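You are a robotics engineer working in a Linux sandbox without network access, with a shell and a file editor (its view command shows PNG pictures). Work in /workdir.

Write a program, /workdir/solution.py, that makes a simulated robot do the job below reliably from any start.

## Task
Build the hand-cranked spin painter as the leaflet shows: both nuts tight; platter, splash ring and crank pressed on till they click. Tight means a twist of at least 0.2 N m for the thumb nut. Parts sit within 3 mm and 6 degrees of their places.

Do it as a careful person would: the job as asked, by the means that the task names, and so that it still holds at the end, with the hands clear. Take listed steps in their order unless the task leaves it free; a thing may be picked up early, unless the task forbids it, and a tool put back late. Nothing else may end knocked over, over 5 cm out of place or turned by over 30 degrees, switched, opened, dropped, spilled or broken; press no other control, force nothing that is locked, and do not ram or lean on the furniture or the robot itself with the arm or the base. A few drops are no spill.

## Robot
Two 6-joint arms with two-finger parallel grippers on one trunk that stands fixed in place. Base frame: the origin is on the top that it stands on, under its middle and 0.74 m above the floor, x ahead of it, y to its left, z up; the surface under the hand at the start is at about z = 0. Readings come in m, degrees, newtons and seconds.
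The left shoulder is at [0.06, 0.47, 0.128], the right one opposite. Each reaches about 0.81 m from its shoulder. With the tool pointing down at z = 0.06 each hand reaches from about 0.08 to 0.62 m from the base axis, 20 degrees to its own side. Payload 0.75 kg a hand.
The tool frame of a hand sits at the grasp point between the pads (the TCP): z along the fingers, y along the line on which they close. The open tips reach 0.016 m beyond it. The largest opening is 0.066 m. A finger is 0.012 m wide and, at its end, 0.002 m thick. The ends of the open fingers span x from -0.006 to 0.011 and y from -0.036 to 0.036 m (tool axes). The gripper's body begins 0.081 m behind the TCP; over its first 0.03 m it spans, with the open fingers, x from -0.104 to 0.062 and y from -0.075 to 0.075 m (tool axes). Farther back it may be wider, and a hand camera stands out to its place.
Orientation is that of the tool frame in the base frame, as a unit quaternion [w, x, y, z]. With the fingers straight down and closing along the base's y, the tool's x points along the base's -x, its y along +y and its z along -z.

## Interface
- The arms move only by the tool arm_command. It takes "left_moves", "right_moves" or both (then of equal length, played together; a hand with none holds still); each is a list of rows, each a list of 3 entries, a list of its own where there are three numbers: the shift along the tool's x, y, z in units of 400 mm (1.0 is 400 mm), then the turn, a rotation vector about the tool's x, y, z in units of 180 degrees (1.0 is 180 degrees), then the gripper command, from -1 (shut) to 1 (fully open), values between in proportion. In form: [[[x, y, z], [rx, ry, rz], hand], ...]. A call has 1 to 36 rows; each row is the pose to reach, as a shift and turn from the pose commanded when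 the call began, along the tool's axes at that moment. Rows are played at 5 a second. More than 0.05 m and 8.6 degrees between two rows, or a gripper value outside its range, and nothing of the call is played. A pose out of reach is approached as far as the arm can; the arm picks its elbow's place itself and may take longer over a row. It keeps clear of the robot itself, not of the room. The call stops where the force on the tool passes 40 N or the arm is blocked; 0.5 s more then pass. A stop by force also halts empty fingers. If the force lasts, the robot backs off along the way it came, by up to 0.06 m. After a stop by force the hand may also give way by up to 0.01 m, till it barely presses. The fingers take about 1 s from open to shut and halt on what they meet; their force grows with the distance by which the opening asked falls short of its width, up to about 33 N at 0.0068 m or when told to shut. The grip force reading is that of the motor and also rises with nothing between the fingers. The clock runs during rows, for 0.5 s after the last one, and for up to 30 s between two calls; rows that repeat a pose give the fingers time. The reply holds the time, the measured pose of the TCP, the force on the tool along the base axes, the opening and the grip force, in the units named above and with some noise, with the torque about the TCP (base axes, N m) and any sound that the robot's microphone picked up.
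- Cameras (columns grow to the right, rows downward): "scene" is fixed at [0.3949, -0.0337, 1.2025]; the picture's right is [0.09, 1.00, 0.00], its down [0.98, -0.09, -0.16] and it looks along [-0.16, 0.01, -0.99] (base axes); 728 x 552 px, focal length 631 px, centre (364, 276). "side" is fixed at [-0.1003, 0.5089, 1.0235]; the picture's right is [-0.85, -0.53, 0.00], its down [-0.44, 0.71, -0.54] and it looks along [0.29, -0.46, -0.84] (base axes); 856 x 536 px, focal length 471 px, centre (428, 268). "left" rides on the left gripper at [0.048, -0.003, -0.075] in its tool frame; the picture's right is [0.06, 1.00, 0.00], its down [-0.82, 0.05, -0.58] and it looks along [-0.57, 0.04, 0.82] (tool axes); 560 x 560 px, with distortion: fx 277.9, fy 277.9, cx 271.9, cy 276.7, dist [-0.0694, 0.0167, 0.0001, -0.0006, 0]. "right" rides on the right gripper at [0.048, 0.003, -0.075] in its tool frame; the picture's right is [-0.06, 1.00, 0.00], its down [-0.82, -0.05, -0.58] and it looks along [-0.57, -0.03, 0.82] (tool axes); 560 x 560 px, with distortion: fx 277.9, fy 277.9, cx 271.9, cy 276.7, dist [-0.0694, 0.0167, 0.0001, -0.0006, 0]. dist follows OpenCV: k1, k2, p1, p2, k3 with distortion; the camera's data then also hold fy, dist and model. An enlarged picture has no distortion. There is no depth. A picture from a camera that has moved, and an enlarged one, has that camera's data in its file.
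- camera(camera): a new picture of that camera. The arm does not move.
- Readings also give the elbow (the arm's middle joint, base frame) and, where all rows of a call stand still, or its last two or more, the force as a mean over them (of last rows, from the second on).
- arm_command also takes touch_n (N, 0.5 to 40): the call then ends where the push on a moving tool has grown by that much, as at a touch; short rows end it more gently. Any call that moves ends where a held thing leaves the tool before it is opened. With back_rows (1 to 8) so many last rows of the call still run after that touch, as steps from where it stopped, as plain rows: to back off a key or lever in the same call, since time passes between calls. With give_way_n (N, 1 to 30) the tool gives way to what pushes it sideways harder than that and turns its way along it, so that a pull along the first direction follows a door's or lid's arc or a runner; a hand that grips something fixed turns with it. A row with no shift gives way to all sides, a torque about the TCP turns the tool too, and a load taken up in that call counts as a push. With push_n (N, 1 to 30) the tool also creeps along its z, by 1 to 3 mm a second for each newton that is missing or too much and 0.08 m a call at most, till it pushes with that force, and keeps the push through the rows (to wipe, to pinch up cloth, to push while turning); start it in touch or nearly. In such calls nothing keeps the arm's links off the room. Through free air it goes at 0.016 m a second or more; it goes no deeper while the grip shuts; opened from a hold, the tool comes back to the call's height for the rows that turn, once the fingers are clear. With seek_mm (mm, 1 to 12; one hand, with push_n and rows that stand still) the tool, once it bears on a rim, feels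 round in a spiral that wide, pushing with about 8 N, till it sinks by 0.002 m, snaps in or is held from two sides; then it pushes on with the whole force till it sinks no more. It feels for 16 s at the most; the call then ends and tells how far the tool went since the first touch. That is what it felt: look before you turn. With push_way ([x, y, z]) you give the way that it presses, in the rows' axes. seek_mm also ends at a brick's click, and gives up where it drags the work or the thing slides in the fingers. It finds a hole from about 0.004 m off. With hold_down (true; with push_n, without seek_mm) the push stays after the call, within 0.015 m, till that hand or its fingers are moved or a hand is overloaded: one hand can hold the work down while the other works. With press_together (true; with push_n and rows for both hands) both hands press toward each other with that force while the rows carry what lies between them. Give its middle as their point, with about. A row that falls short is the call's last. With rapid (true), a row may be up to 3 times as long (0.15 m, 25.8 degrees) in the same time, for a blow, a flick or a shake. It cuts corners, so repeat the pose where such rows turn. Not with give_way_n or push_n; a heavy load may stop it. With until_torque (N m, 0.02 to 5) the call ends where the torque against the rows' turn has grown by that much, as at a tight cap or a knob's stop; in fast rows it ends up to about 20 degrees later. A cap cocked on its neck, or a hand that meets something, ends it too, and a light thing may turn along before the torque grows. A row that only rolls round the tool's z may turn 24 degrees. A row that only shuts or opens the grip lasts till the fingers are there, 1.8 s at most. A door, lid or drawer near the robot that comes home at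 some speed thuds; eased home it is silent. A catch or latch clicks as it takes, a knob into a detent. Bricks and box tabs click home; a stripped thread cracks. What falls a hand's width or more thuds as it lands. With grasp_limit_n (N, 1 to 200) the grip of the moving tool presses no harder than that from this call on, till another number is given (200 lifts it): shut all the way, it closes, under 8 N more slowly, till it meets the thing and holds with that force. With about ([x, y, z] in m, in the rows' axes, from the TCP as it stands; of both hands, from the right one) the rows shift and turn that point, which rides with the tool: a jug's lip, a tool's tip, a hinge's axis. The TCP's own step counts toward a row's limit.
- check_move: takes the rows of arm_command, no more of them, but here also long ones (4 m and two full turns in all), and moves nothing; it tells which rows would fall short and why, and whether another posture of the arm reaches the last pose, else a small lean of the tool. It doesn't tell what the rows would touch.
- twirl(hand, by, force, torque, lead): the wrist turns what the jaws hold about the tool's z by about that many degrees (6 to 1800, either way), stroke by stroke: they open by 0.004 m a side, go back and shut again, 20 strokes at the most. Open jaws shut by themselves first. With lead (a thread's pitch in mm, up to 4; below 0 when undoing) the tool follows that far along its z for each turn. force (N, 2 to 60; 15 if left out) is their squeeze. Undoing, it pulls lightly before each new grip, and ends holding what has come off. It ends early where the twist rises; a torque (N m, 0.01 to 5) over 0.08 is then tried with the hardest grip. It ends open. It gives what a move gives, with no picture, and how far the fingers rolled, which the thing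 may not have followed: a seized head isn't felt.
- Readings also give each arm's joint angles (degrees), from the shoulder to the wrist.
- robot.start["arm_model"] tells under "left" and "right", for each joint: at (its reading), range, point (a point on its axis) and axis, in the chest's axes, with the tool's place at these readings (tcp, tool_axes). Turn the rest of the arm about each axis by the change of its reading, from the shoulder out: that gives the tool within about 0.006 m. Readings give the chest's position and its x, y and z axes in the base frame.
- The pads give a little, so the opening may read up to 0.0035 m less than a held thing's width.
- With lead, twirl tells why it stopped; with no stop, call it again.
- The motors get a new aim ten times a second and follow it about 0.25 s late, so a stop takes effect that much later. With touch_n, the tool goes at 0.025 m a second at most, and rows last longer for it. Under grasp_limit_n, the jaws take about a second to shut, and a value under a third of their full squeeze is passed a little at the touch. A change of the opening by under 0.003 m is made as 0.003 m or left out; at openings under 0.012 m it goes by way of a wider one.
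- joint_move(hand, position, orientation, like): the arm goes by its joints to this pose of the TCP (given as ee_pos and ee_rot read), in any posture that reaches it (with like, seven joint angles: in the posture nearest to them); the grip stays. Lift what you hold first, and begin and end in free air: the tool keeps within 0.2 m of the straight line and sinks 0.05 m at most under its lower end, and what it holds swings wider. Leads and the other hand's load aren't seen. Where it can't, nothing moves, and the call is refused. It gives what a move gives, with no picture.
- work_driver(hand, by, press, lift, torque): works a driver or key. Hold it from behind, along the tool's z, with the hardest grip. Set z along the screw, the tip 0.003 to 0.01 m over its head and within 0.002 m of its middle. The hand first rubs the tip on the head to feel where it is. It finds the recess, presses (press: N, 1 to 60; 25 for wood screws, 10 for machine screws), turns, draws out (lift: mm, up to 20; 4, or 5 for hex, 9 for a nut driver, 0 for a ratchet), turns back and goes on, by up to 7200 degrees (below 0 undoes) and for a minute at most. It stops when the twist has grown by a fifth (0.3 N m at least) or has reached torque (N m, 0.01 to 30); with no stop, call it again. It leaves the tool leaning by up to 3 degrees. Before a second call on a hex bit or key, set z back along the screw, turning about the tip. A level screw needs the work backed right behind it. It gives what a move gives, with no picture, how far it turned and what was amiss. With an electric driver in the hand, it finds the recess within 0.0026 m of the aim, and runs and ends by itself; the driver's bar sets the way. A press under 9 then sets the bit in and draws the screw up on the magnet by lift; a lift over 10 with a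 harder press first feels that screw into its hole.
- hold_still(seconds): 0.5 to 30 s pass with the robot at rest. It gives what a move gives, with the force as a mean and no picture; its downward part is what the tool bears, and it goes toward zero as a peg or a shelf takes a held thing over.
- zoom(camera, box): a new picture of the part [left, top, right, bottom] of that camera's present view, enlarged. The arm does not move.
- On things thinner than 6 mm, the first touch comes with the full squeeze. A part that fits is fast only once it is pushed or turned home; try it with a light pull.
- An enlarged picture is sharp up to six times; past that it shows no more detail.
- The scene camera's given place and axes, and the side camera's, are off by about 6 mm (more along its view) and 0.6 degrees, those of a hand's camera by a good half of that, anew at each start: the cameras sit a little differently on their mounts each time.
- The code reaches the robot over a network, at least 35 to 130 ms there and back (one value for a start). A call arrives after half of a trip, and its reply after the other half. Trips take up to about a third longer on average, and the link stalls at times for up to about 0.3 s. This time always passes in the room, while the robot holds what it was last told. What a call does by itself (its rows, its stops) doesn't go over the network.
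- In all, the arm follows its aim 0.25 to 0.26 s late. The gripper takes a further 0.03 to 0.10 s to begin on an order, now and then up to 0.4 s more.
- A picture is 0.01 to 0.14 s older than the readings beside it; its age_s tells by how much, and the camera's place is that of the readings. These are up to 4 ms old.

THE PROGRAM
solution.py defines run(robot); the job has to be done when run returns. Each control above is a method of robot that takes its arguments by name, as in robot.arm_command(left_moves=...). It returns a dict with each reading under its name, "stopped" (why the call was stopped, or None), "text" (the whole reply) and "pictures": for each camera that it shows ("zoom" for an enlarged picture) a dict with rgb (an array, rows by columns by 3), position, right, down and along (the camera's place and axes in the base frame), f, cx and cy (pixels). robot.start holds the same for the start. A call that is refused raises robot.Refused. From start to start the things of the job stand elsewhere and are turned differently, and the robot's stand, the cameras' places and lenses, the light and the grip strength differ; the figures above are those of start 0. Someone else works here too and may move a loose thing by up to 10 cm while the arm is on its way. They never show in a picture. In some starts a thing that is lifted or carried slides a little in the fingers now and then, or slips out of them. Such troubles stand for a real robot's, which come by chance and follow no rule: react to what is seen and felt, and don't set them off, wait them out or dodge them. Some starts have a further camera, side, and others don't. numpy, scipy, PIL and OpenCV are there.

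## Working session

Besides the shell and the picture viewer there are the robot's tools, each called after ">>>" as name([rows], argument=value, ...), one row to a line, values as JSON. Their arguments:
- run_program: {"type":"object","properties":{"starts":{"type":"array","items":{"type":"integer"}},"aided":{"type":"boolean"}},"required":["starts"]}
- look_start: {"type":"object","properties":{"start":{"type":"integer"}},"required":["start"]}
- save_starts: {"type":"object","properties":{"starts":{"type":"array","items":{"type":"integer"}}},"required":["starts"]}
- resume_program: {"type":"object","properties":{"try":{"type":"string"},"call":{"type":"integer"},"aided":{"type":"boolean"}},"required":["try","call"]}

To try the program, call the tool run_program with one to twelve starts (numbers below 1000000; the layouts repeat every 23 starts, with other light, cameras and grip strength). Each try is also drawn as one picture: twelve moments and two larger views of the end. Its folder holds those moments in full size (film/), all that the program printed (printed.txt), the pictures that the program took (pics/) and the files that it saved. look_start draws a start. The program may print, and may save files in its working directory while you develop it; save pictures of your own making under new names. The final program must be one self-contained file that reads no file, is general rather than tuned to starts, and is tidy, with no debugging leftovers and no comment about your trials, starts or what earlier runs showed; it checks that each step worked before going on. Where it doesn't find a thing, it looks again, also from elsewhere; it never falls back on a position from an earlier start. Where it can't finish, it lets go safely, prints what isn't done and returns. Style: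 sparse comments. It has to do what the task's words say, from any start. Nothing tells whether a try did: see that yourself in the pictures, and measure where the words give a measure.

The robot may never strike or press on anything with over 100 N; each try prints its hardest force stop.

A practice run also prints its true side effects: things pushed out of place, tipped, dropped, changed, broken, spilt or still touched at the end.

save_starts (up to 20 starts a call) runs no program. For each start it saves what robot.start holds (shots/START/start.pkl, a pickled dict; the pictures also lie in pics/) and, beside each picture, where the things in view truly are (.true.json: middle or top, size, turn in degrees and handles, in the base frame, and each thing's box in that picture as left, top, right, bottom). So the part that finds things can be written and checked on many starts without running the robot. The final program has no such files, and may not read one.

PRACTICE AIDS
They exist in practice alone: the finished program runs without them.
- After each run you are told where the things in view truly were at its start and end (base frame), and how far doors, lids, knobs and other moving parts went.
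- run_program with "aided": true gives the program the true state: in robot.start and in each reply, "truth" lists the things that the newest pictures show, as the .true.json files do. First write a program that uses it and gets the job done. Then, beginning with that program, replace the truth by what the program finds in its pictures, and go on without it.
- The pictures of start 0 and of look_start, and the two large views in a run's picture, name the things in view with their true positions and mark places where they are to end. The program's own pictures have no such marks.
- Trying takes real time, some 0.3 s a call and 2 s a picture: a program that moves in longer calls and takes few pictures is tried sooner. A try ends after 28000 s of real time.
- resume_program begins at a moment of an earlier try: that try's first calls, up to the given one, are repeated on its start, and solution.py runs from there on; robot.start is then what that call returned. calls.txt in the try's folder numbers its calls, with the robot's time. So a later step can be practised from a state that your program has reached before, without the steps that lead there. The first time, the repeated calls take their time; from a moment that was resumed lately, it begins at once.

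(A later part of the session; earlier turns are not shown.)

View /workdir/v/f.png

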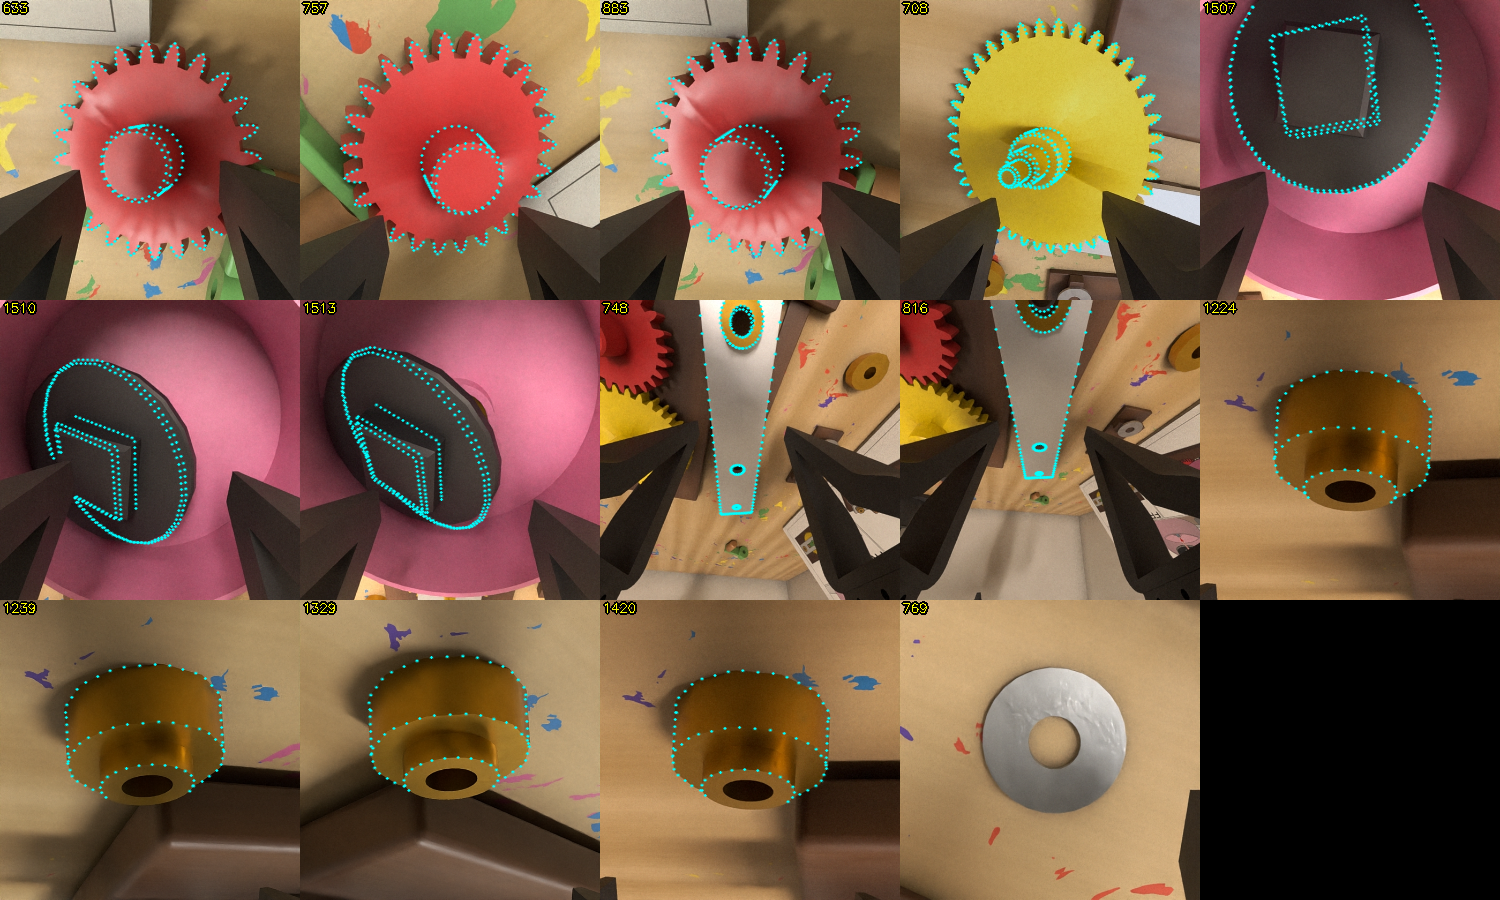

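```bash
cd /workdir; ls; wc -l src/*; ls dev; ls runs | tail -20
```

```text
dev
pics
runs
shots
solution.py
src
start0
v
   159 src/a_core.py
   167 src/a_solids.py
   252 src/b_arm.py
    97 src/c_calib.py
    98 src/d_fit.py
   138 src/e_kinds.py
   201 src/f_find.py
   255 src/g_room.py
   190 src/h_survey.py
   188 src/i_hands.py
   400 src/j_build.py
  2145 total
an.py
ba.py
base0.py
c1.py
calrun.py
col.pkl
d1.py
d2.py
d3.py
devwrap.py
dims.py
e1.py
e10.py
e11.py
e12.py
e2.py
e3.py
e4.py
e5.py
e6.py
e7.py
e8.py
e9.py
ed.py
f1.py
f2.py
final.py
fitk.py
fuzz.py
g1.py
g2.py
g3.pkl
g3.py
g4.py
h1.py
h2.py
inject.py
kin0.py
l1.py
l2.py
l3.py
last.py
lg.py
lib.py
m1.py
m2.py
main.py
maindrop.py
mainnoside.py
mainslip.py
mk.py
mkfinal.py
mont.py
names.py
p1.py
p2.py
p3.py
p4.py
p5.py
p6.py
p7.py
q1.py
q2.py
q3.py
q4.py
q5.py
q6.py
r1.py
r2.py
r3.py
s.sh
s1.py
s2.py
s3.py
selfcol.py
sm.sh
stiff.py
t1.py
t2.py
t3.py
t4.py
t5.py
t6.py
tq.py
tune.py
u1.py
u2.py
u3.py
vf.py
w1.py
w2.py
w3.py
x1.py
x2.py
x3.py
x4.py
x5.py
x6.py
y1.py
y2.py
y3.py
y4.py
y5.py
y6.py
z1.py
z2.py
z3.py
z4.py
046_start30
046_start31
047_start23
047_start24
047_start25
047_start26
047_start27
047_start29
048_start29
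048_start48
048_start51
048_start53
048_start55
048_start56
049_start32
049_start33
049_start34
049_start46
049_start47
049_start49
```

```bash
cd /workdir; cat src/a_core.py src/a_solids.py src/b_arm.py
```

```text
"""Builds the spin painter in the order of its leaflet.

The arms and cameras are first calibrated on the table's texture. Each part is
then found by fitting its shape to pictures, measured again in the hand, fitted,
and checked before the next one is fetched. Units: metres and radians.
"""
import collections
import contextlib
import copy
import functools
import itertools

import cv2
import numpy as np
from numpy.linalg import inv
from scipy.sparse.csgraph import dijkstra
from scipy.spatial import ConvexHull
from scipy.spatial.transform import Rotation

MM = 1e-3
DEG = np.pi / 180
UP = np.array([0.0, 0.0, 1.0])


class Failed(Exception):
    """A step did not work."""


TROUBLES = Failed, ValueError, cv2.error


# ---------------------------------------------------------------- geometry

def shift(x=0.0, y=0.0, z=0.0):
    T = np.eye(4)
    T[:3, 3] = x, y, z
    return T


def turn(axis, angle):
    """Rotation about axis 0, 1 or 2; a stack of them for an array of angles."""
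    T = np.zeros(np.shape(angle) + (4, 4))
    i, j = (axis + 1) % 3, (axis + 2) % 3
    T[..., 3, 3] = T[..., axis, axis] = 1
    T[..., i, i] = T[..., j, j] = np.cos(angle)
    T[..., j, i] = np.sin(angle)
    T[..., i, j] = -np.sin(angle)
    return T


def frame(R, p):
    T = np.eye(4)
    T[:3, :3], T[:3, 3] = R, p
    return T


def twist(v):
    return frame(cv2.Rodrigues(np.array(v[3:6], float))[0], v[:3])


def rotvec(T):
    return Rotation.from_matrix(T[:3, :3]).as_rotvec()


def difference(goal, T):
    """Shift and turn from a pose to a goal, in the base's axes."""
    return np.r_[goal[:3, 3] - T[:3, 3], rotvec(goal @ inv(T))]


def apply(T, points):
    return np.asarray(points) @ T[:3, :3].T + T[:3, 3]


def flat(x, y, z=0.0, yaw=0.0):
    return shift(x, y, z) @ turn(2, yaw)


def yaw_of(T):
    return np.arctan2(T[1, 0], T[0, 0])


def tilt_of(T):
    return np.arccos(np.clip(T[2, 2], -1, 1))


def wrap(angle, period=2 * np.pi):
    return (angle + period / 2) % period - period / 2


def norm(v):
    return np.linalg.norm(v, axis=-1)


def unit(v):
    return v / np.maximum(norm(v), 1e-12)[..., None]


def tool_pose(p, yaw, pitch=0.0):
    """Fingers down, camera looking towards yaw, fingers leaning that way by pitch."""
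    return flat(*p, yaw) @ turn(1, np.pi - pitch)


class Picture:
    """A picture with its lens and the camera's pose."""

    def __init__(self, data, source):
        self.source, self.rgb = source, data["rgb"]
        self.f, self.centre = data["f"], np.array([data["cx"], data["cy"]]) - 0.5
        self.dist = np.array(data.get("dist", np.zeros(5)), float)
        self.size = np.array(self.rgb.shape[1::-1])
        axes = np.array([data["right"], data["down"], data["along"]]).T
        self.given = frame(Rotation.from_matrix(axes).as_matrix(), data["position"])
        self.T, self.joints, self.table, self.masks = self.given, None, None, []

    def tones(self):
        return cv2.GaussianBlur(np.log(self.rgb.astype(np.float32) + 20), (0, 0), 0.7)

    @property
    def blinds(self):
        """The robot's own pieces that stand in the view."""
        return placed(self.masks, self.T)

    @property
    def eye(self):
        return self.T[:3, 3]

    def project(self, points):
        Y = (points - self.eye) @ self.T[:3, :3]
        x, y = np.moveaxis(Y[..., :2] / np.maximum(Y[..., 2:], 1e-3), -1, 0)
        k1, k2, p1, p2 = self.dist[:4]
        r = np.minimum(x * x + y * y, 3)
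        g = 1 + k1 * r + k2 * r * r
        return self.centre + self.f * np.stack([x * g + 2 * p1 * x * y + p2 * (r + 2 * x * x),
                                                y * g + 2 * p2 * x * y + p1 * (r + 2 * y * y)], -1)

    def rays(self, uv):
        """Directions, in the camera's frame, of these pixels."""
        n = (np.reshape(uv, (-1, 1, 2)) - self.centre) / self.f
        n = cv2.undistortPointsIter(n, np.eye(3), self.dist, None, None, (3, 20, 1e-9))
        return np.c_[n[:, 0], np.ones(len(n))]

    def ground(self, uv, z=0.0):
        return on_plane(self.T, self.rays(uv), z)

    def inside(self, uv, margin=3):
        return np.all((uv > margin) & (uv < self.size - 1 - margin), -1)


def on_plane(T, rays, z=0.0):
    d = rays @ T[:3, :3].T
    return T[:3, 3] + d * ((z - T[2, 3]) / np.minimum(d[:, 2], -1e-3))[:, None]


def sample(image, uv):
    grid = np.reshape(uv, (len(uv), -1, 2)).astype(np.float32)
    out = cv2.remap(image, grid, None, cv2.INTER_LINEAR, borderMode=cv2.BORDER_REPLICATE)
    return out.reshape(np.shape(uv)[:-1] + image.shape[2:])



# ---------------------------------------------------------------- solids

def circle(radius, n=None):
    a = np.linspace(0, 2 * np.pi, (n or int(np.clip(3 * radius, 20, 96))) + 1)
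    return radius * np.c_[np.cos(a), np.sin(a)]


def polygon(radius, sides, phase=0.0):
    """A regular outline with its flats at this radius, in pieces of about 2 mm."""
    a = np.linspace(0, 2 * np.pi, sides + 1) + phase * DEG
    corners = radius / np.cos(np.pi / sides) * np.c_[np.cos(a), np.sin(a)]
    pieces = int(norm(corners[1] - corners[0]) / 2.3)
    return np.concatenate([np.linspace(p, q, pieces, False) for p, q in zip(corners, corners[1:])] + [corners[:1]])


def loop(outline, z):
    points = np.c_[outline, np.full(len(outline), z)]
    return np.stack([points[:-1], points[1:]], 1)


def line(a, b, n):
    points = np.linspace(a, b, n + 1)
    return np.stack([points[:-1], points[1:]], 1)


def teeth(count, tip):
    """Flanks of a gear's teeth, the first tooth along x."""
    widths = (1.2, 1.4, 1.2, 0.5) if count < 20 else (2.0, 1.75, 1.3, 0.6)
    flank = np.c_[tip - np.array([4.6, 3.2, 1.7, 0.1]), widths]
    tooth = np.concatenate([loop(flank, 0), loop(flank * (1, -1), 0), loop([[tip, -0.4], [tip, 0.4]], 0)])
    return np.concatenate([apply(turn(2, 2 * np.pi * k / count), tooth) for k in range(count)])


class Solid:
    """A piece of a shape: its edges, what it hides and how far points are from it."""

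    SKIN = 0.2 * MM
    at = np.eye(4)

    def moved(self, T):
        other = copy.copy(self)
        other.at = T @ self.at
        return other

    def edges(self, eye):
        return apply(self.at, self.own_edges(apply(inv(self.at), eye)))

    def own_edges(self, eye):
        return self.lines

    def showing(self, *loops):
        """The same solid, with only these outlines (mm), each at its height, for edges."""
        self.lines = np.concatenate([loop(outline, z) for outline, z in loops]) * MM
        return self

    def hides(self, points, eye):
        back = inv(self.at)
        start = apply(back, points)
        return self.crosses(start, apply(back, eye) - start)

    def distance(self, points):
        return self.gap(apply(inv(self.at), points))

    def surface(self):
        """Points all over it, up to 2 mm apart."""
        axes = [np.linspace(a, b, 2 + int((b - a) / (2 * MM))) for a, b in zip(self.hull.min(0), self.hull.max(0))]
        grid = np.stack(np.meshgrid(*axes), -1).reshape(-1, 3)
        return apply(self.at, grid[abs(self.gap(grid) + 0.7 * MM) < 0.8 * MM])


class Round(Solid):
    """A cylinder about z, in mm; it may be bored, bevelled at the top, or toothed."""

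    def __init__(self, radius, low, high, bore=0.0, bevel=0.0, x=0.0, count=0):
        self.at, self.toothed = shift(x * MM), count > 0
        self.radius, self.low, self.high, self.bore, self.bevel = np.array([radius, low, high, bore, bevel]) * MM
        if count:
            lines = [teeth(count, radius) + (0, 0, high)]
        else:
            lines = [loop(circle(radius), z) for z in (low, high - bevel)]
        if bevel:
            lines.append(loop(circle(radius - bevel), high))
        if bore:
            lines += [loop(circle(bore), z) for z in (low, high)]
        self.lines = np.concatenate(lines) * MM
        self.core = np.concatenate([loop(circle(bore + (radius - bore) * k, 12), low + (high - low) * h)[:, 0]
                                    for k, h in ((0.4, 0.9), (0.65, 0.5))]) * MM
        self.hull = np.concatenate([loop(circle(radius), z)[::2, 0] for z in
                                    np.linspace(low, high, 2 + int((high - low) / 12))]) * MM

    def own_edges(self, eye):
        away = norm(eye[:2])
        if self.toothed or self.high - self.low < 5 * MM or away < 1.5 * self.radius:
            return self.lines
        n = 1 + int((self.high - self.low) / (1.5 * MM))
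        sides = [self.radius * np.array([np.cos(a), np.sin(a)])
                 for a in np.arctan2(eye[1], eye[0]) + np.array([-1, 1]) * np.arccos(self.radius / away)]
        return np.concatenate([self.lines] + [line([*p, self.low], [*p, self.high - self.bevel], n) for p in sides])

    def crosses(self, start, way):
        ends = np.array([[self.low + self.SKIN], [self.high - self.bevel - self.SKIN]])
        t = np.sort(np.clip((ends - start[:, 2]) / (way[:, 2] + 1e-12), 0, 1), 0)
        p, d = start[:, :2], way[:, :2]
        nearest = np.clip(-(p * d).sum(1) / ((d * d).sum(1) + 1e-12), t[0], t[1])
        r = norm(p + d * np.stack([nearest, t[0], t[1]])[..., None])
        outer = self.radius - (5.5 * MM if self.toothed else self.SKIN)
        return (t[1] > t[0]) & (r[0] < outer) & (r[1:].max(0) > self.bore + self.SKIN)

    def gap(self, points):
        r, z = norm(points[..., :2]), points[..., 2]
        across = np.maximum(r - self.radius, self.bore - r) if self.bore else r - self.radius
        along = np.maximum(self.low - z, z - self.high)
        return np.hypot(across.clip(0), along.clip(0)) + np.maximum(across, along).clip(max=0)


class Convex(Solid):
    """The hull of some corners, in mm."""

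    def __init__(self, corners):
        self.hull = np.array(corners) * MM
        self.planes = np.unique(ConvexHull(self.hull).equations.round(7), axis=0)

    def crosses(self, start, way):
        slope = way @ self.planes[:, :3].T + 1e-12
        t = -(start @ self.planes[:, :3].T + self.planes[:, 3] + self.SKIN) / slope
        return np.where(slope < 0, t, 0).max(1).clip(0) < np.where(slope > 0, t, 1).min(1).clip(max=1)

    def gap(self, points):
        beyond = points @ self.planes[:, :3].T + self.planes[:, 3]
        return beyond.max(-1)


class Block(Convex):
    """A box between two corners, in mm, with round holes (x, radius) along its middle."""

    def __init__(self, low, high, holes=()):
        corners = np.array(list(itertools.product(*zip(low, high))), float)
        super().__init__(corners)
        self.lines = np.concatenate(
            [line(a, b, int(np.clip(norm(a - b) / 2.5, 3, 40))) for a, b in itertools.combinations(corners, 2)
             if np.count_nonzero(a - b) == 1] +
            [loop(circle(r) + (x, 0), high[2]) for x, r in holes]) * MM
        shares = np.array(list(itertools.product(np.linspace(0.1, 0.9, 8), (0.2, 0.5, 0.8), [0.8])))
        self.core = (corners[0] + (corners[-1] - corners[0]) * shares) * MM
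        self.hull = self.lines[::2, 0]


def box(low, high):
    return Convex(list(itertools.product(*zip(low, high))))


def placed(solids, T):
    return [solid.moved(T) for solid in solids]


def hull(solids):
    return np.concatenate([apply(solid.at, solid.hull) for solid in solids])


def in_sight(picture, points, solids):
    seen = picture.inside(picture.project(points)) & ((points - picture.eye) @ picture.T[:3, 2] > 0.02)
    for solid in solids:
        if seen.any():
            seen[seen] = ~solid.hides(points[seen], picture.eye)
    return seen

# ---------------------------------------------------------------- arms

PINCH = shift(3.5 * MM, 0, 16.5 * MM)
FINGER = [Convex([(-2, -0.5, 18), (10, -0.5, 19), (-2, 2.5, 17), (10, 2.5, 18),
                  (-23, 7, -55), (28, 7, -55), (-23, 33, -55), (28, 33, -55)]),
          box((-23, 6, -90), (34, 45, -50))]
HAND = [box((-36, -76, -150), (36, 76, -80)), box((30, -22, -90), (64, 22, -70)), Round(45, -240, -140),
        Convex([(x, y, z) for x, z in ((-105, -80), (-115, -111), (-115, -170), (64, -170), (64, -80)) for y in (-30, 30)])]
UPPER_ARM, FOREARM = box((-15, -50, 0), (60, 50, 300)), Round(38, -40, 300)


def fingers(width):
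    """Both fingers, in the tool's frame."""
    one = placed(FINGER, shift(y=width / 2))
    return one + placed(one, np.diag([1.0, -1.0, 1.0, 1.0]))


def reachable(q):
    return np.isfinite(q).all()


class Arm:
    """One arm. Joint vectors are as the motors read them; poses are the true ones."""

    UPPER, FORE, HAND = np.array([0.0595, 0.0, 0.3]), 0.3, 0.1997
    OPEN = 0.066
    LOW = np.array([-170, -95, 8, -170, 15, -168]) * DEG
    HIGH = np.array([170, 66, 170, 170, 120, 168]) * DEG
    STIFFNESS = np.array([55, 265, 240, 65, 70, 10])
    PROBES = np.r_[np.zeros((1, 6)), 1e-5 * np.eye(6)]
    CUBE = np.array(list(itertools.product(np.linspace(-1, 1, 9), repeat=3)))

    def __init__(self, robot, side):
        self.robot, self.side = robot, side
        model = robot.start["arm_model"][side]
        self.shoulder = np.round(np.add(model["point"][1], robot.start["chest position"]), 3)
        s = np.sign(model["axis"][0][2])
        self.signs = np.array([s, 1, 1, s, 1, s])
        self.error, self.sounds = np.zeros(20), []
        self.read(robot.start)
        self.aim, self.grip, self.adrift = self.q.copy(), 1.0, True
        self.slack = np.zeros(6)
        self.lens = Picture(robot.start["pictures"][side], side)
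        self.mount = inv(self.chain(self.q)[-1]) @ self.lens.given

    def chain(self, q):
        """Frames of shoulder, elbow, wrist and tool."""
        q = np.asarray(q)
        shoulder = shift(*self.shoulder) @ turn(2, q[..., 0]) @ turn(1, q[..., 1])
        elbow = shoulder @ shift(*self.UPPER) @ turn(1, q[..., 2])
        wrist = elbow @ shift(z=self.FORE) @ turn(2, q[..., 3]) @ turn(1, q[..., 4])
        return shoulder, elbow, wrist, wrist @ turn(2, q[..., 5]) @ shift(z=self.HAND)

    def solve(self, T):
        """Joints of the ideal arm for poses; not a number where there are none."""
        w = T[..., :3, 3] - self.HAND * T[..., :3, 2] - self.shoulder
        a, d = norm(self.UPPER), norm(w)
        d = np.where((d > 0.05) & (d < a + self.FORE), d, np.nan)
        bend = np.arctan2(self.UPPER[0], self.UPPER[2])
        q1 = np.arctan2(w[..., 1], w[..., 0])
        q2 = np.arccos(w[..., 2] / d) - np.arccos((a * a + d * d - self.FORE ** 2) / (2 * a * d)) - bend
        q3 = np.arccos((d * d - a * a - self.FORE ** 2) / (2 * a * self.FORE)) + bend
        R = turn(1, -q2 - q3) @ turn(2, -q1) @ T
        return np.stack([q1, q2, q3, np.arctan2(R[..., 1, 2], R[..., 0, 2]),
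                         np.arccos(R[..., 2, 2].clip(-1, 1)), np.arctan2(R[..., 2, 1], -R[..., 2, 0])], -1)

    @staticmethod
    def levers(q):
        """How gravity bears on shoulder, elbow and wrist."""
        hand = np.sin(q[..., 1] + q[..., 2] + q[..., 4])
        fore = np.sin(q[..., 1] + q[..., 2]) + hand / 3
        return np.stack([0 * hand, 1.5 * np.sin(q[..., 1] + 0.2) + fore, fore, 0 * hand, hand, 0 * hand], -1)

    def bias(self, q, error=None):
        """What the joints truly stand at beyond their readings: offsets and sag."""
        e = self.error if error is None else error
        return e[:6] + self.levers(q) * (0, e[12], e[13], 0, e[14], 0)

    def friction(self, q):
        """How far an aim must lead its joint before that moves."""
        return ((0.3, 0.33, 0.55, 0.07, 0.1, 0.2) + self.levers(q) * (0, 0.21, 0, 0, 0, 0)) * DEG

    def lead(self, q, way):
        return q + np.sign(way) * self.friction(q) - self.levers(q) * (0, 0.68, 0.73, 0, 0, 0) * DEG

    def strain(self):
        """How far each aim leads its joint now, within the joint's friction."""
        return np.clip(self.aim - self.lead(self.q, 0), -self.friction(self.q), self.friction(self.q))

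    def stand(self, error=None):
        """How the arm's foot sits differently from its model."""
        e = self.error if error is None else error
        return shift(*self.shoulder) @ twist([*e[15:], 0]) @ shift(*-self.shoulder)

    def tool(self, q=None, error=None):
        q = self.q if q is None else q
        return self.stand(error) @ self.chain(q + self.bias(q, error))[-1]

    def camera(self, q=None, error=None):
        e = self.error if error is None else error
        return self.tool(q, e) @ twist(e[6:12]) @ self.mount

    def joints(self, T):
        """Readings at which the tool truly has these poses; not a number where it cannot."""
        q = self.solve(inv(self.stand()) @ T)
        q = q - self.bias(q - self.error[:6])
        return np.where(self.allows(q)[..., None], q, np.nan)

    def allows(self, q):
        return np.all((q > self.LOW) & (q < self.HIGH), -1)

    def shoulder_room(self, q):
        """How far the hand is from the zone round the shoulder that the robot refuses to enter."""
        knuckles = apply(self.chain(q)[-1], [(0, -0.04, -0.11), (0, 0.04, -0.11)]) - (*self.shoulder[:2], 0.105)
        return norm(knuckles.clip((-1, -1, 0))).min() - 0.146

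    def read(self, reply):
        self.reply = reply
        w, x, y, z = reply[self.side + "_ee_rot"]
        T = frame(Rotation.from_quat([x, y, z, w]).as_matrix(), reply[self.side + "_ee_pos"])
        q = np.delete(reply[self.side + "_joint angles"], 2) * self.signs * DEG
        F = self.chain(q + self.PROBES)[-1]
        J = (F[1:, :3, 3] - F[0, :3, 3]).T / 1e-5
        # The place is read more finely than the angles, so it corrects them.
        self.q = q + J.T @ np.linalg.solve(J @ J.T + 0.01 * np.eye(3), T[:3, 3] - F[0, :3, 3])
        self.width = reply[self.side + "_grip_width"]
        self.force = np.array(reply.get(self.side + "_mean force", reply[self.side + "_force"]))
        self.sounds += [reply["heard"]] if "heard" in reply else []
        self.twist = -T[:3, 2] @ reply[self.side + "_ft_torque"]
        return reply

    def play(self, path, grip=None, **options):
        """Sends the motors' aims through these joint vectors, one a row."""
        if not reachable(path):
            raise Failed("a pose is out of reach")
        self.grip = self.grip if grip is None else grip
        aim, q = self.aim, self.q
        for k in range(0, len(path), 36):
            rows = [[(D[:3, 3] / 0.4).tolist(), (rotvec(D) / np.pi).tolist(), float(self.grip)]
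                    for D in inv(self.chain(self.aim)[-1]) @ self.chain(path[k:k + 36])[-1]]
            reply = self.read(self.robot.arm_command(**{self.side + "_moves": rows}, **options))
            self.aim = np.array(path[k:k + 36][-1])
            short = "out of reach" in reply["text"]
            if reply["stopped"] or short:
                self.aim, self.adrift = self.q.copy(), True
                if short:
                    raise Failed("the arm fell short of a pose")
                if "left the tool" in reply["text"]:
                    raise Failed("the part slipped out of the fingers")
                break
        band, moved = self.friction(self.q), self.q - q
        expected = np.where(abs(moved) > 0.15 * DEG, np.sign(moved) * band,
                            np.clip(self.slack + self.aim - aim - moved, -band, band))
        self.slack = (expected + self.strain()) / 2
        return reply

    def rows(self, waypoints, last, step=0.035, angle=7.5 * DEG):
        """Joint vectors from `last` through the waypoints, a row apart."""
        if not reachable(waypoints):
            raise Failed("a pose is out of reach")
        path = []
        for q in waypoints:
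            F = self.chain(np.linspace(last, q, 9))[-1]
            metres = 8 * norm(np.diff(F[:, :3, 3], axis=0)).max()
            turned = 8 * max(norm(rotvec(inv(a) @ b)) for a, b in zip(F, F[1:]))
            n = int(np.ceil(max(metres / step, turned / angle, 1e-6)))
            path += list(np.linspace(last, q, n + 1)[1:])
            last = q
        return path

    def anchor(self):
        """Makes the aim known again after a call was cut short."""
        if self.adrift:
            self.aim, self.adrift = self.lead(self.q, 0), False
            T = self.chain(self.aim)[-1]
            self.read(self.robot.joint_move(hand=self.side, position=T[:3, 3].tolist(),
                                            orientation=np.roll(Rotation.from_matrix(T[:3, :3]).as_quat(), 1).tolist()))
            self.slack = self.strain()

    def travel(self, waypoints, grip=None):
        self.anchor()
        aims, way = [], np.zeros(6)
        for last, q in zip([self.q, *waypoints], waypoints):
            way = np.where(abs(q - last) > 0.05 * DEG, q - last, way)
            aims.append(self.lead(q, way))
        reply = self.play(self.rows(aims, self.aim), grip)
        self.slack = self.strain()
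        return reply

    def rates(self, at):
        """How a frame on the tool moves with the joints, and the joints with a pure shift of the aim."""
        true, ideal = (np.array([difference(T, F[0]) for T in F[1:]]).T / 1e-5
                       for F in (self.tool(self.q + self.PROBES) @ at, self.chain(self.q + self.PROBES)[-1]))
        return true, np.linalg.inv(ideal)[:, :3]

    def shifted(self, shifts):
        """Aims that keep the present one's orientation, which the robot follows only in coarse steps."""
        return self.solve(np.array([shift(*d) for d in shifts]) @ self.chain(self.aim)[-1])

    def glide(self, goal, at):
        """Brings a frame that rides with the tool to a point, allowing for the slack of each joint."""
        J, per_shift = self.rates(at)
        best = wanted = goal - (self.tool() @ at)[:3, 3]
        band = self.friction(self.q)
        for span in (9 * MM, 2 * MM, 0.5 * MM):
            shifts = best + span * self.CUBE
            pull = self.slack + shifts @ per_shift.T
            misses = (pull - pull.clip(-band, band)) @ J[:3].T - wanted
            best = shifts[(norm(misses * (1, 1, 0.4)) ** 2 + (shifts - wanted) ** 2 @ (0.008, 0.008, 0.001)).argmin()]
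        self.play(self.shifted(np.linspace(0, best, 2 + int(norm(best) / 0.012))[1:]))

    def relax(self):
        """Stops pushing on whatever the tool has met."""
        self.anchor()
        self.play(np.linspace(self.aim, self.lead(self.q, 0), 5)[1:])

    def roll(self, to, step, **options):
        """Turns the last joint alone, by a step a row."""
        rows = 2 + int(abs(to - self.aim[5]) / step)
        return self.play(np.linspace(self.aim, [*self.aim[:5], to], rows)[1:], **options)

    def give(self, at, force):
        """How far the joints yield when a frame on the tool pushes with this force."""
        return self.rates(at)[0][:3].T @ force / self.STIFFNESS

    def bear(self, q, at, force):
        """Aims at which the joints stand at q while a frame on the tool pushes with this force."""
        give = self.give(at, force)
        return self.lead(q, np.where(abs(give) > 0.1 * DEG, give, 0)) + give

    def outward(self, point):
        return unit((point - self.shoulder) * (1, 1, 0))

    def opening(self, width):
        return float(np.clip(2 * width / self.OPEN - 1, -1, 1))

    def solids(self):
        shoulder, elbow, _, tool = self.stand() @ np.array(self.chain(self.q + self.bias(self.q)))
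        return [UPPER_ARM.moved(shoulder), FOREARM.moved(elbow), *placed(HAND + fingers(self.width), tool)]

    def look(self, box=None):
        if box is None:
            data = self.robot.camera(camera=self.side)["pictures"][self.side]
        else:
            data = self.robot.zoom(camera=self.side, box=[int(b) for b in box])["pictures"]["zoom"]
        picture = Picture(data, self.side)
        picture.joints = self.solve(picture.given @ inv(self.mount))
        picture.masks = placed(fingers(self.width), inv(twist(self.error[6:12]) @ self.mount))
        picture.T = self.camera(picture.joints)
        return picture
```

```bash
cd /workdir; cat src/c_calib.py src/d_fit.py src/e_kinds.py
```

```text
# ---------------------------------------------------------------- calibration

def landmarks(picture):
    """Marks on the table top, found in a view straightened onto it."""
    reach = 1.6 * picture.eye[2] if picture.joints is not None else 3.0
    border = picture.ground(np.array(list(itertools.product((0, 0.5, 1), repeat=2))) * picture.size)
    low = np.maximum(np.maximum(border.min(0), picture.eye - reach)[:2], (-0.15, -0.7))
    high = np.minimum(np.minimum(border.max(0), picture.eye + reach)[:2], (0.7, 0.7))
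    if np.any(high - low < 0.03):
        return None
    cell = max(0.7 * MM, np.sqrt(np.prod(high - low)) / 600)
    grid = np.stack(np.meshgrid(*map(np.arange, low, high, (cell, cell)), [0.0], indexing="ij"), -1)[:, :, 0]
    uv = picture.project(grid)
    image = cv2.GaussianBlur(sample(picture.rgb, uv), (0, 0), 1.0).astype(np.float32) + 8
    usable = picture.inside(uv) & (image.max(2) > 75) & (norm((grid - picture.eye)[..., :2]) < reach)
    if usable.sum() < 1000:
        return None
    hue = np.diff(np.log(image), axis=2)
    grey = np.clip(250 * norm((hue - np.median(hue[usable], 0)) * (1.5, 1)), 0, 255).astype(np.uint8)
    mask = cv2.erode(usable.astype(np.uint8), np.ones((11, 11)))
    keys, looks = cv2.SIFT_create(700, contrastThreshold=0.015, enable_precise_upscale=True).detectAndCompute(grey, mask)
    if len(keys) < 10:
        return None
    places = low + cell * np.array([k.pt[::-1] for k in keys])
    return places, looks, picture.rays(picture.project(np.c_[places, np.zeros(len(places))]))


def shared_marks(a, b):
    pairs = np.array([(m.queryIdx, m.trainIdx) for m, n in cv2.BFMatcher().knnMatch(a[1], b[1], k=2)
                      if m.distance < 0.8 * n.distance], int).reshape(-1, 2)
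    pairs = pairs[norm(a[0][pairs[:, 0]] - b[0][pairs[:, 1]]) < 0.08]
    if len(pairs) < 10:
        return None
    H, good = cv2.findHomography(a[0][pairs[:, 0]] / MM, b[0][pairs[:, 1]] / MM, cv2.RANSAC, 0.8)
    if H is None or good.sum() < 10:
        return None
    pairs = pairs[good.ravel() > 0]
    pairs = pairs[::1 + len(pairs) // 40]
    return a[2][pairs[:, 0]], b[2][pairs[:, 1]]


class Calibration:
    """Joint offsets and camera poses that make all views of the table agree."""

    ARM = np.r_[[3 * DEG] * 6, [3 * MM] * 3, [0.4 * DEG] * 3, [0.1 * DEG] * 3, 7 * MM, 7 * MM, 3 * MM, [0.5 * DEG] * 2]
    FIXED = np.r_[[6 * MM] * 3, [0.6 * DEG] * 3]

    def __init__(self, arms, fixed):
        self.arms = arms
        self.spread = np.concatenate([self.ARM] * len(arms) + [self.FIXED] * len(fixed))
        ends = np.cumsum([0] + [len(self.ARM)] * len(arms) + [len(self.FIXED)] * len(fixed))
        self.slots = dict(zip([*arms, *fixed], map(slice, ends, ends[1:])))
        self.values = np.zeros(len(self.spread))
        self.views, self.links = [], []

    def pose(self, picture, values=None):
        own = (self.values if values is None else values)[self.slots[picture.source]]
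        if picture.source in self.arms:
            return self.arms[picture.source].camera(picture.joints, own)
        return picture.given @ twist(own)

    def add(self, picture):
        marks = landmarks(picture)
        if marks is None:
            return
        for k, (other, theirs) in enumerate(self.views):
            if picture.source in self.arms or other.source != picture.source:
                shared = shared_marks(marks, theirs)
                if shared:
                    self.links.append((len(self.views), k, *shared))
        self.views.append((picture, marks))

    def gaps(self, values):
        poses = [self.pose(picture, values) for picture, _ in self.views]
        return np.concatenate([on_plane(poses[i], a) - on_plane(poses[j], b)
                               for i, j, a, b in self.links])[:, :2].ravel() / (0.5 * MM)

    def solve(self):
        """Returns, for each arm, how many of its views agree with another one."""
        if not self.links:
            return dict.fromkeys(self.arms, 0)
        x = self.values / self.spread
        for scale in (40, 20, 10, 5, 2.5, 1.5, 1, 1, 1):
            r = self.gaps(x * self.spread)
            J = np.array([self.gaps((x + d) * self.spread) - r for d in 1e-4 * np.eye(len(x))]) / 1e-4
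            weighted = J / (1 + (r / scale) ** 2)
            x -= np.linalg.solve(weighted @ J.T + np.eye(len(x)), weighted @ r + x)
        self.values = x * self.spread
        for side, arm in self.arms.items():
            arm.error = self.values[self.slots[side]]
        for picture, _ in self.views:
            picture.T = self.pose(picture)
        pieces = np.split(np.abs(self.gaps(self.values)), np.cumsum([2 * len(a) for _, _, a, _ in self.links]))
        agreed = {k for link, r in zip(self.links, pieces) if np.median(r) < 1.5 for k in link[:2]}
        return {side: sum(self.views[k][0].source == side for k in agreed) for side in self.arms}



# ---------------------------------------------------------------- fitting shapes to pictures

def outline(solids, picture, others=()):
    """The pieces of edge that a picture shows, with their pixels and normals there."""
    pieces = np.concatenate([solid.edges(picture.eye) for solid in solids])
    pieces = pieces[in_sight(picture, pieces.mean(1), [*solids, *others, *picture.blinds])]
    ends = picture.project(pieces)
    return pieces.mean(1), unit(ends[:, 1] - ends[:, 0])[:, ::-1] * (1, -1)


def nudge(pivot, step):
    return pivot @ twist(step) @ inv(pivot)


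def pixel_shifts(picture, points, pivot, spread):
    uv = picture.project(points)
    return uv, np.array([picture.project(apply(nudge(pivot, row), points)) - uv
                         for row in np.diag(1e-3 * spread)]) * 1e3


def contrast(across, along):
    return np.maximum(across - along, 0) / (across + along + 0.07 ** 2)


def search(solids, T, picture, pivot, spread, others=()):
    """Tries a grid of small moves about the pivot. Returns the best pose, and the grid's steps in pixels and as moves."""
    points, normals = outline(placed(solids, T), picture, others)
    if len(points) < 10:
        return T, 0.0, spread
    every = 1 + len(points) // 160
    uv, shifts = pixel_shifts(picture, points[::every], pivot, spread)
    reach, cell = norm(shifts).mean(1), 1.0
    while np.prod(2 * np.floor(reach / cell) + 1) > 2500:
        cell *= 1.15
    counts = np.floor(reach / cell)
    grid = np.stack(np.meshgrid(*[np.arange(-n, n + 1) / max(n, 1) for n in counts]), -1).reshape(-1, 6)
    room = np.abs(shifts).sum(0) + 4 * cell
    low = np.maximum((uv - room).min(0), 0).astype(int)
    crop = picture.tones[low[1]:int((uv + room)[:, 1].max()), low[0]:int((uv + room)[:, 0].max())]
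    if min(crop.shape[:2]) < 4 * cell:
        return T, 0.0, spread
    crop = cv2.resize(crop, None, fx=1 / cell, fy=1 / cell, interpolation=cv2.INTER_AREA)
    gx, gy = cv2.Sobel(crop, -1, 1, 0, scale=0.25), cv2.Sobel(crop, -1, 0, 1, scale=0.25)
    xx, xy, yy = (gx * gx).sum(2), (gx * gy).sum(2), (gy * gy).sum(2)
    angles = np.arange(8, dtype=np.float32)[:, None, None] * np.pi / 8
    across = (xx + yy + (xx - yy) * np.cos(2 * angles)) / 2 + xy * np.sin(2 * angles)
    maps = contrast(across, xx + yy - across) * np.minimum(0.6 + across ** 2 / (across ** 2 + 0.002), 1.4)
    bins = np.round(np.arctan2(*normals[::every].T[::-1]) * 8 / np.pi).astype(int) % 8
    at = ((uv - low + 0.5 + np.tensordot(grid, shifts, 1)) / cell).astype(int)
    scores = maps[bins, at[..., 1].clip(0, len(xx) - 1), at[..., 0].clip(0, xx.shape[1] - 1)].mean(1)
    scores *= 1 - 0.04 * (grid ** 2).sum(1)
    return nudge(pivot, grid[scores.argmax()] * spread) @ T, cell, spread / np.maximum(counts, 1)


def nearest_edges(picture, uv, normals, window):
    """How far along each normal the likeliest edge lies, and how clear it is."""
    steps = np.arange(-window - 1, window + 1.01, 0.25)
    spots = uv[:, None] + steps[:, None] * normals[:, None]
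    a, b, c = (sample(picture.tones, spots + k * normals[:, None, ::-1] * (1, -1)) for k in (-1, 0, 1))
    across = norm((a + b + c)[:, 8:] - (a + b + c)[:, :-8]) ** 2 / 9
    peak = np.pad((across[:, 1:-1] >= across[:, 2:]) & (across[:, 1:-1] >= across[:, :-2]), ((0, 0), (1, 1)))
    clear = peak * contrast(across, norm(a - c)[:, 4:-4] ** 2) * np.exp(-(steps[4:-4] / window) ** 2)
    return steps[4:-4][clear.argmax(1)], clear.max(1)


def refine(solids, T, pictures, pivot, spread, others=(), windows=(4, 3, 2, 2)):
    """Draws the shape's edges onto the pictures'. Returns the pose and the share of edges that were met."""
    x, start = np.zeros(6), T
    for window in windows:
        rows = []
        for picture in pictures:
            points, normals = outline(placed(solids, T), picture, others)
            if len(points) >= 10:
                uv, shifts = pixel_shifts(picture, points, pivot, spread)
                rows.append(((shifts * normals).sum(2).T, *nearest_edges(picture, uv, normals, window)))
        if not rows:
            return start, 0.0
        J, gaps, clear = map(np.concatenate, zip(*rows))
        weighted = J.T * clear / (1 + (2.5 * gaps / window) ** 2) * min(1, 100 / len(gaps))
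        x += np.linalg.solve(weighted @ J + 4 * np.eye(6), weighted @ gaps - 4 * x)
        T = nudge(pivot, x * spread) @ start
    return T, clear.mean()


def match(solids, T, picture, spread, pivot=None, others=()):
    """Finds a shape within `spread` (three shifts, three turns about the pivot) of a pose."""
    spread = steps = np.array(spread, float)
    fits = []
    for stage in range(5):
        at = shift(*T[:3, 3]) if pivot is None else pivot
        T, cell, steps = search(solids, T, picture, at, np.minimum(steps * (2 if stage == 1 else 1), spread), others)
        if stage:
            fits.append(refine(solids, T, [picture], at, spread, others))
            if cell < 3 or fits[-1][1] > 0.72:
                break
    return max(fits, key=lambda fit: fit[1])


# ---------------------------------------------------------------- the kit

SMALL, MEDIUM, LARGE, POST = -58.8, -13.5, 66.8, 145.0
ON_FACE, ON_RIM, ON_HEAD = (0, 0), (90, 0), (180, 0)


def lying(height, slope=0.0, side=1):
    return shift(z=height * MM) @ turn(1, slope * DEG) @ turn(0, side * np.pi / 2)


class Kind:
    """A sort of part: z up from its underside, x along it. It looks alike every `period` degrees.

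    `rests` are the poses in which it is laid out, `falls` those (tilt, spin) in which it may end on the table.
    """

    def __init__(self, name, paints, solids, period=0, rests=(), coloured=None, falls=()):
        self.name, self.paints, self.solids, self.period = name, paints.split(), solids, period * DEG
        self.coloured = solids[:coloured]
        points = hull(self.coloured)
        self.coloured_hull = points[ConvexHull(points).vertices]
        self.rests = list(rests) or [np.eye(4)]
        self.hull = hull(solids)
        self.height, self.radius = self.hull[:, 2].max(), norm(self.hull[:, :2]).max()
        turns = [turn(1, tilt * DEG) @ turn(2, spin * DEG) for tilt, spin in falls]
        self.falls = [shift(z=-apply(T, self.hull)[:, 2].min()) @ T for T in turns]
        self.surface = np.concatenate([solid.surface() for solid in solids])
        self.middle = self.surface.mean(0)

    def perched(self, T):
        """Whether a part at this pose must be lying on something other than the table or its own rest."""
        return not any(abs(T[2, 3] - rest[2, 3]) < 4 * MM and abs(tilt_of(T) - tilt_of(rest)) < 6 * DEG
                       for rest in self.rests + self.falls)


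def gear(count, *steps):
    heights = [10] + [top for _, top in steps]
    return [Round(1.25 * count + 2.3, 0, 10, count=count)] + [
        Round(radius, low, top, bevel=1) for (radius, top), low in zip(steps, heights)]


BASE = Kind("base", "brown", [Block((-165, -62.3, 0), (165, 62.3, 16.5))]
            + [Round(3, 18, 47, bevel=1, x=x) for x in (SMALL, MEDIUM, LARGE)]
            + [Round(4, 18, 76, bevel=1, x=x) for x in (-POST, POST)], 360, coloured=1)
COLLAR = Kind("axle collar", "white", [Round(10, 0, 8, bore=3.35)], falls=[ON_RIM])
SMALL_GEAR = Kind("small gear", "blue", gear(12, (9.95, 26), (5.9, 50), (4, 60)), 30, falls=[(105, 0)])
MEDIUM_GEAR = Kind("medium gear", "red", gear(24, (10, 26)), 15)
LARGE_GEAR = Kind("large gear", "yellow", gear(40, (12, 26), (7, 40), (4, 52)), 9)
SPACER = Kind("long spacer", "black", [Round(11, 0, 35, bore=4.45)], falls=[ON_RIM])
BRIDGE = Kind("bridge plate", "white", [Block((-163, -24, 0), (163, 24, 8), [(-POST, 4.7), (POST, 4.7), (LARGE, 7.7)]),
                                        Round(12, 8, 17, bore=6.6, x=SMALL)], 360, [shift(z=12 * MM), np.eye(4)], 1)
WASHER = Kind("washer", "white", [Round(12, 0, 2, bore=4.35)], 0, [shift(z=13 * MM)], falls=[ON_FACE])
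NUT = Kind("thumb nut", "brass bronze", [
    Round(13.1, 4.3, 13.3).showing((polygon(13, 12, 15), 4.3), (polygon(13, 12, 15), 13.3), (circle(4.3), 13.3)),
    Round(8, 0, 4.3).showing((circle(8), 0.3), (circle(4.3), 0.3))], 30, coloured=1, falls=[ON_RIM, ON_HEAD])
TUB = Kind("splash tub", "pink", [Round(62, 0, 56, bore=58.85), Round(58.85, 0, 4, bore=15), Round(15.7, 4, 11, bore=12.55)])
PLATTER = Kind("platter", "black sheen", [
    Round(39.4, 12, 14.8).showing((polygon(39.4, 20), 14.5), (polygon(38.4, 20), 15.8)),
    Block((-16.4, -16.4, 15.8), (16.4, 16.4, 25)).showing(
        (polygon(16.4, 4, 45), 15.8), (polygon(16.4, 4, 45), 25), (polygon(15.3, 4, 45), 26.7)),
    Round(8, 0, 12)], 90, coloured=2, falls=[(21, spin) for spin in (0, 22, 45, 68)])
CANVAS = Kind("small blank canvas", "cream", [Block((-24.9, -24.9, 0), (24.9, 24.9, 17.4))], 90)
RING = Kind("splash ring", "white", [
    Round(66.1, 0, 9.2, bore=46.2).showing((circle(66.1), 9.2), (circle(46.2), 6.2)),
    Round(49.4, 9.2, 22.4, bore=46.2).showing((circle(49.4), 22.4), (circle(46.2), 22.4))])
CRANK = Kind("crank", "green", [Round(12, 0, 14, bore=4.15), Block((10, -6.3, 0), (45.8, 6.3, 7)),
                                Round(8, 7, 33.4, bevel=1.8, x=38)], 360,
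             [lying(12, 6), lying(12, 6, -1), np.eye(4)], 2)
WASHER_REST = Kind("washer rest", "brown", [Block((-45, -16, 0), (45, 16, 5))]
                   + [Block((x - 5, -16, 5), (x + 5, 16, 13)) for x in (-26, 26)], 180)
BRIDGE_REST = Kind("bridge rest", "brown", [Block((-94, -8, 0), (94, 8, 4))]
                   + [Block((x - 6, -22, 0), (x + 6, 22, 12)) for x in (-100, 100)], 180)
LEAFLET = placed([Block((0, -210, 0), (0.5, 210, 305))], turn(1, 30 * DEG))


class Grip:
    """Where the fingertips pinch a part (mm), and the part's width there. With a roll they come from its side."""

    def __init__(self, width, z, x=0.0, y=0.0, yaws=(0, 180), force=200, rolls=(0,), pitch=60, faces=None):
        self.width, self.force, self.opening = width * MM, force, min((width + 12) * MM, Arm.OPEN)
        self.height, self.faces = z * MM, faces
        self.tools = [shift(x * MM, y * MM, z * MM) @ turn(0, roll * DEG) @ turn(2, yaw * DEG)
                      @ tool_pose((4 * MM * np.sin(lean), 0, 5 * MM * abs(np.sin(lean))), 0, lean) @ inv(PINCH)
                      for roll in rolls for yaw in yaws for lean in np.arange(-pitch, pitch + 1, 10) * DEG]

    def fits(self, width):
        return max(self.width - 4.5 * MM, 0.8 * MM) < width < self.width + 3 * MM


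def sideways(width, z, x=0.0, up=1):
    """A grip across a round part that lies on its side."""
    return Grip(width, z, x=x, y=-4 * up, yaws=[90, -90], rolls=[-90 * up], pitch=20)


GRIPS = {
    COLLAR: [Grip(20, 2.8, yaws=[0]), sideways(20, 4)],
    SMALL_GEAR: [Grip(19.9, 15, yaws=[0, 15]), sideways(19.9, 20)],
    MEDIUM_GEAR: [Grip(20, 14, yaws=[0])],
    LARGE_GEAR: [Grip(24, 14, yaws=[0])],
    SPACER: [Grip(22, 20, yaws=[0]), sideways(22, 17.5)],
    BRIDGE: [Grip(48, 1.5)],
    WASHER: [Grip(24, -2.5, yaws=[0])],
    NUT: [Grip(26, 2.5, x=-3.5, yaws=[0], pitch=0), Grip(26, 3, yaws=[0]), Grip(26, 10.5, yaws=[0], rolls=[180]),
          sideways(26, 8)],
    TUB: [Grip(31.4, 5.5, yaws=[0])],
    PLATTER: [Grip(33.4, 17.5, yaws=[0])],
    CANVAS: [Grip(49.8, 5, yaws=[0], force=12)],
    RING: [Grip(3.2, 11, y=47.8)],
    CRANK: [Grip(24, 5), Grip(16, 22, x=38, yaws=[90, -90]), sideways(16, 22, 38), sideways(16, 22, 38, -1),
            *(Grip(14, 7, y=-5 * up, rolls=np.array([-90, -75, -105]) * up, pitch=40, faces=UP) for up in (1, -1))],
}


class Seat:
    """A part's place on the base (mm): where it ends, at what height it meets its host, and how far off it may be then.

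    `lean` is how far the hand may lean there, in degrees.
    """

    def __init__(self, kind, x, z, mouth, host=BASE, play=1.1, lean=62, yaw=0, period=None):
        self.kind, self.host, self.depth, self.play, self.lean = kind, host, (mouth - z) * MM, play * MM, lean * DEG
        self.at, self.period = flat(x * MM, 0, z * MM, yaw * DEG), period * DEG if period else kind.period


SEATS = [*(Seat(COLLAR, x, 18, 47) for x in (SMALL, MEDIUM, LARGE)),
         Seat(SMALL_GEAR, SMALL, 26, 47), Seat(MEDIUM_GEAR, MEDIUM, 26, 47), Seat(LARGE_GEAR, LARGE, 26, 47),
         *(Seat(SPACER, x, 18, 76) for x in (-POST, POST)),
         Seat(BRIDGE, 0, 53, 77),
         *(Seat(WASHER, x, 61, 76) for x in (-POST, POST)),
         *(Seat(NUT, x, 63, 76, lean=5) for x in (-POST, POST)),
         Seat(TUB, SMALL, 61, 70, BRIDGE, play=0.65), Seat(PLATTER, SMALL, 75.7, 86, SMALL_GEAR, lean=15),
         Seat(CANVAS, SMALL, 91, 102.5, PLATTER), Seat(RING, SMALL, 111, 117, TUB, lean=15, yaw=90, period=180),
         Seat(CRANK, LARGE, 66, 78, LARGE_GEAR, lean=15)]
KIT = collections.Counter([BASE, *(seat.kind for seat in SEATS)])
STACKS = {WASHER: WASHER_REST, BRIDGE: BRIDGE_REST}
MESHES = {MEDIUM_GEAR: SMALL_GEAR, LARGE_GEAR: MEDIUM_GEAR}
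```

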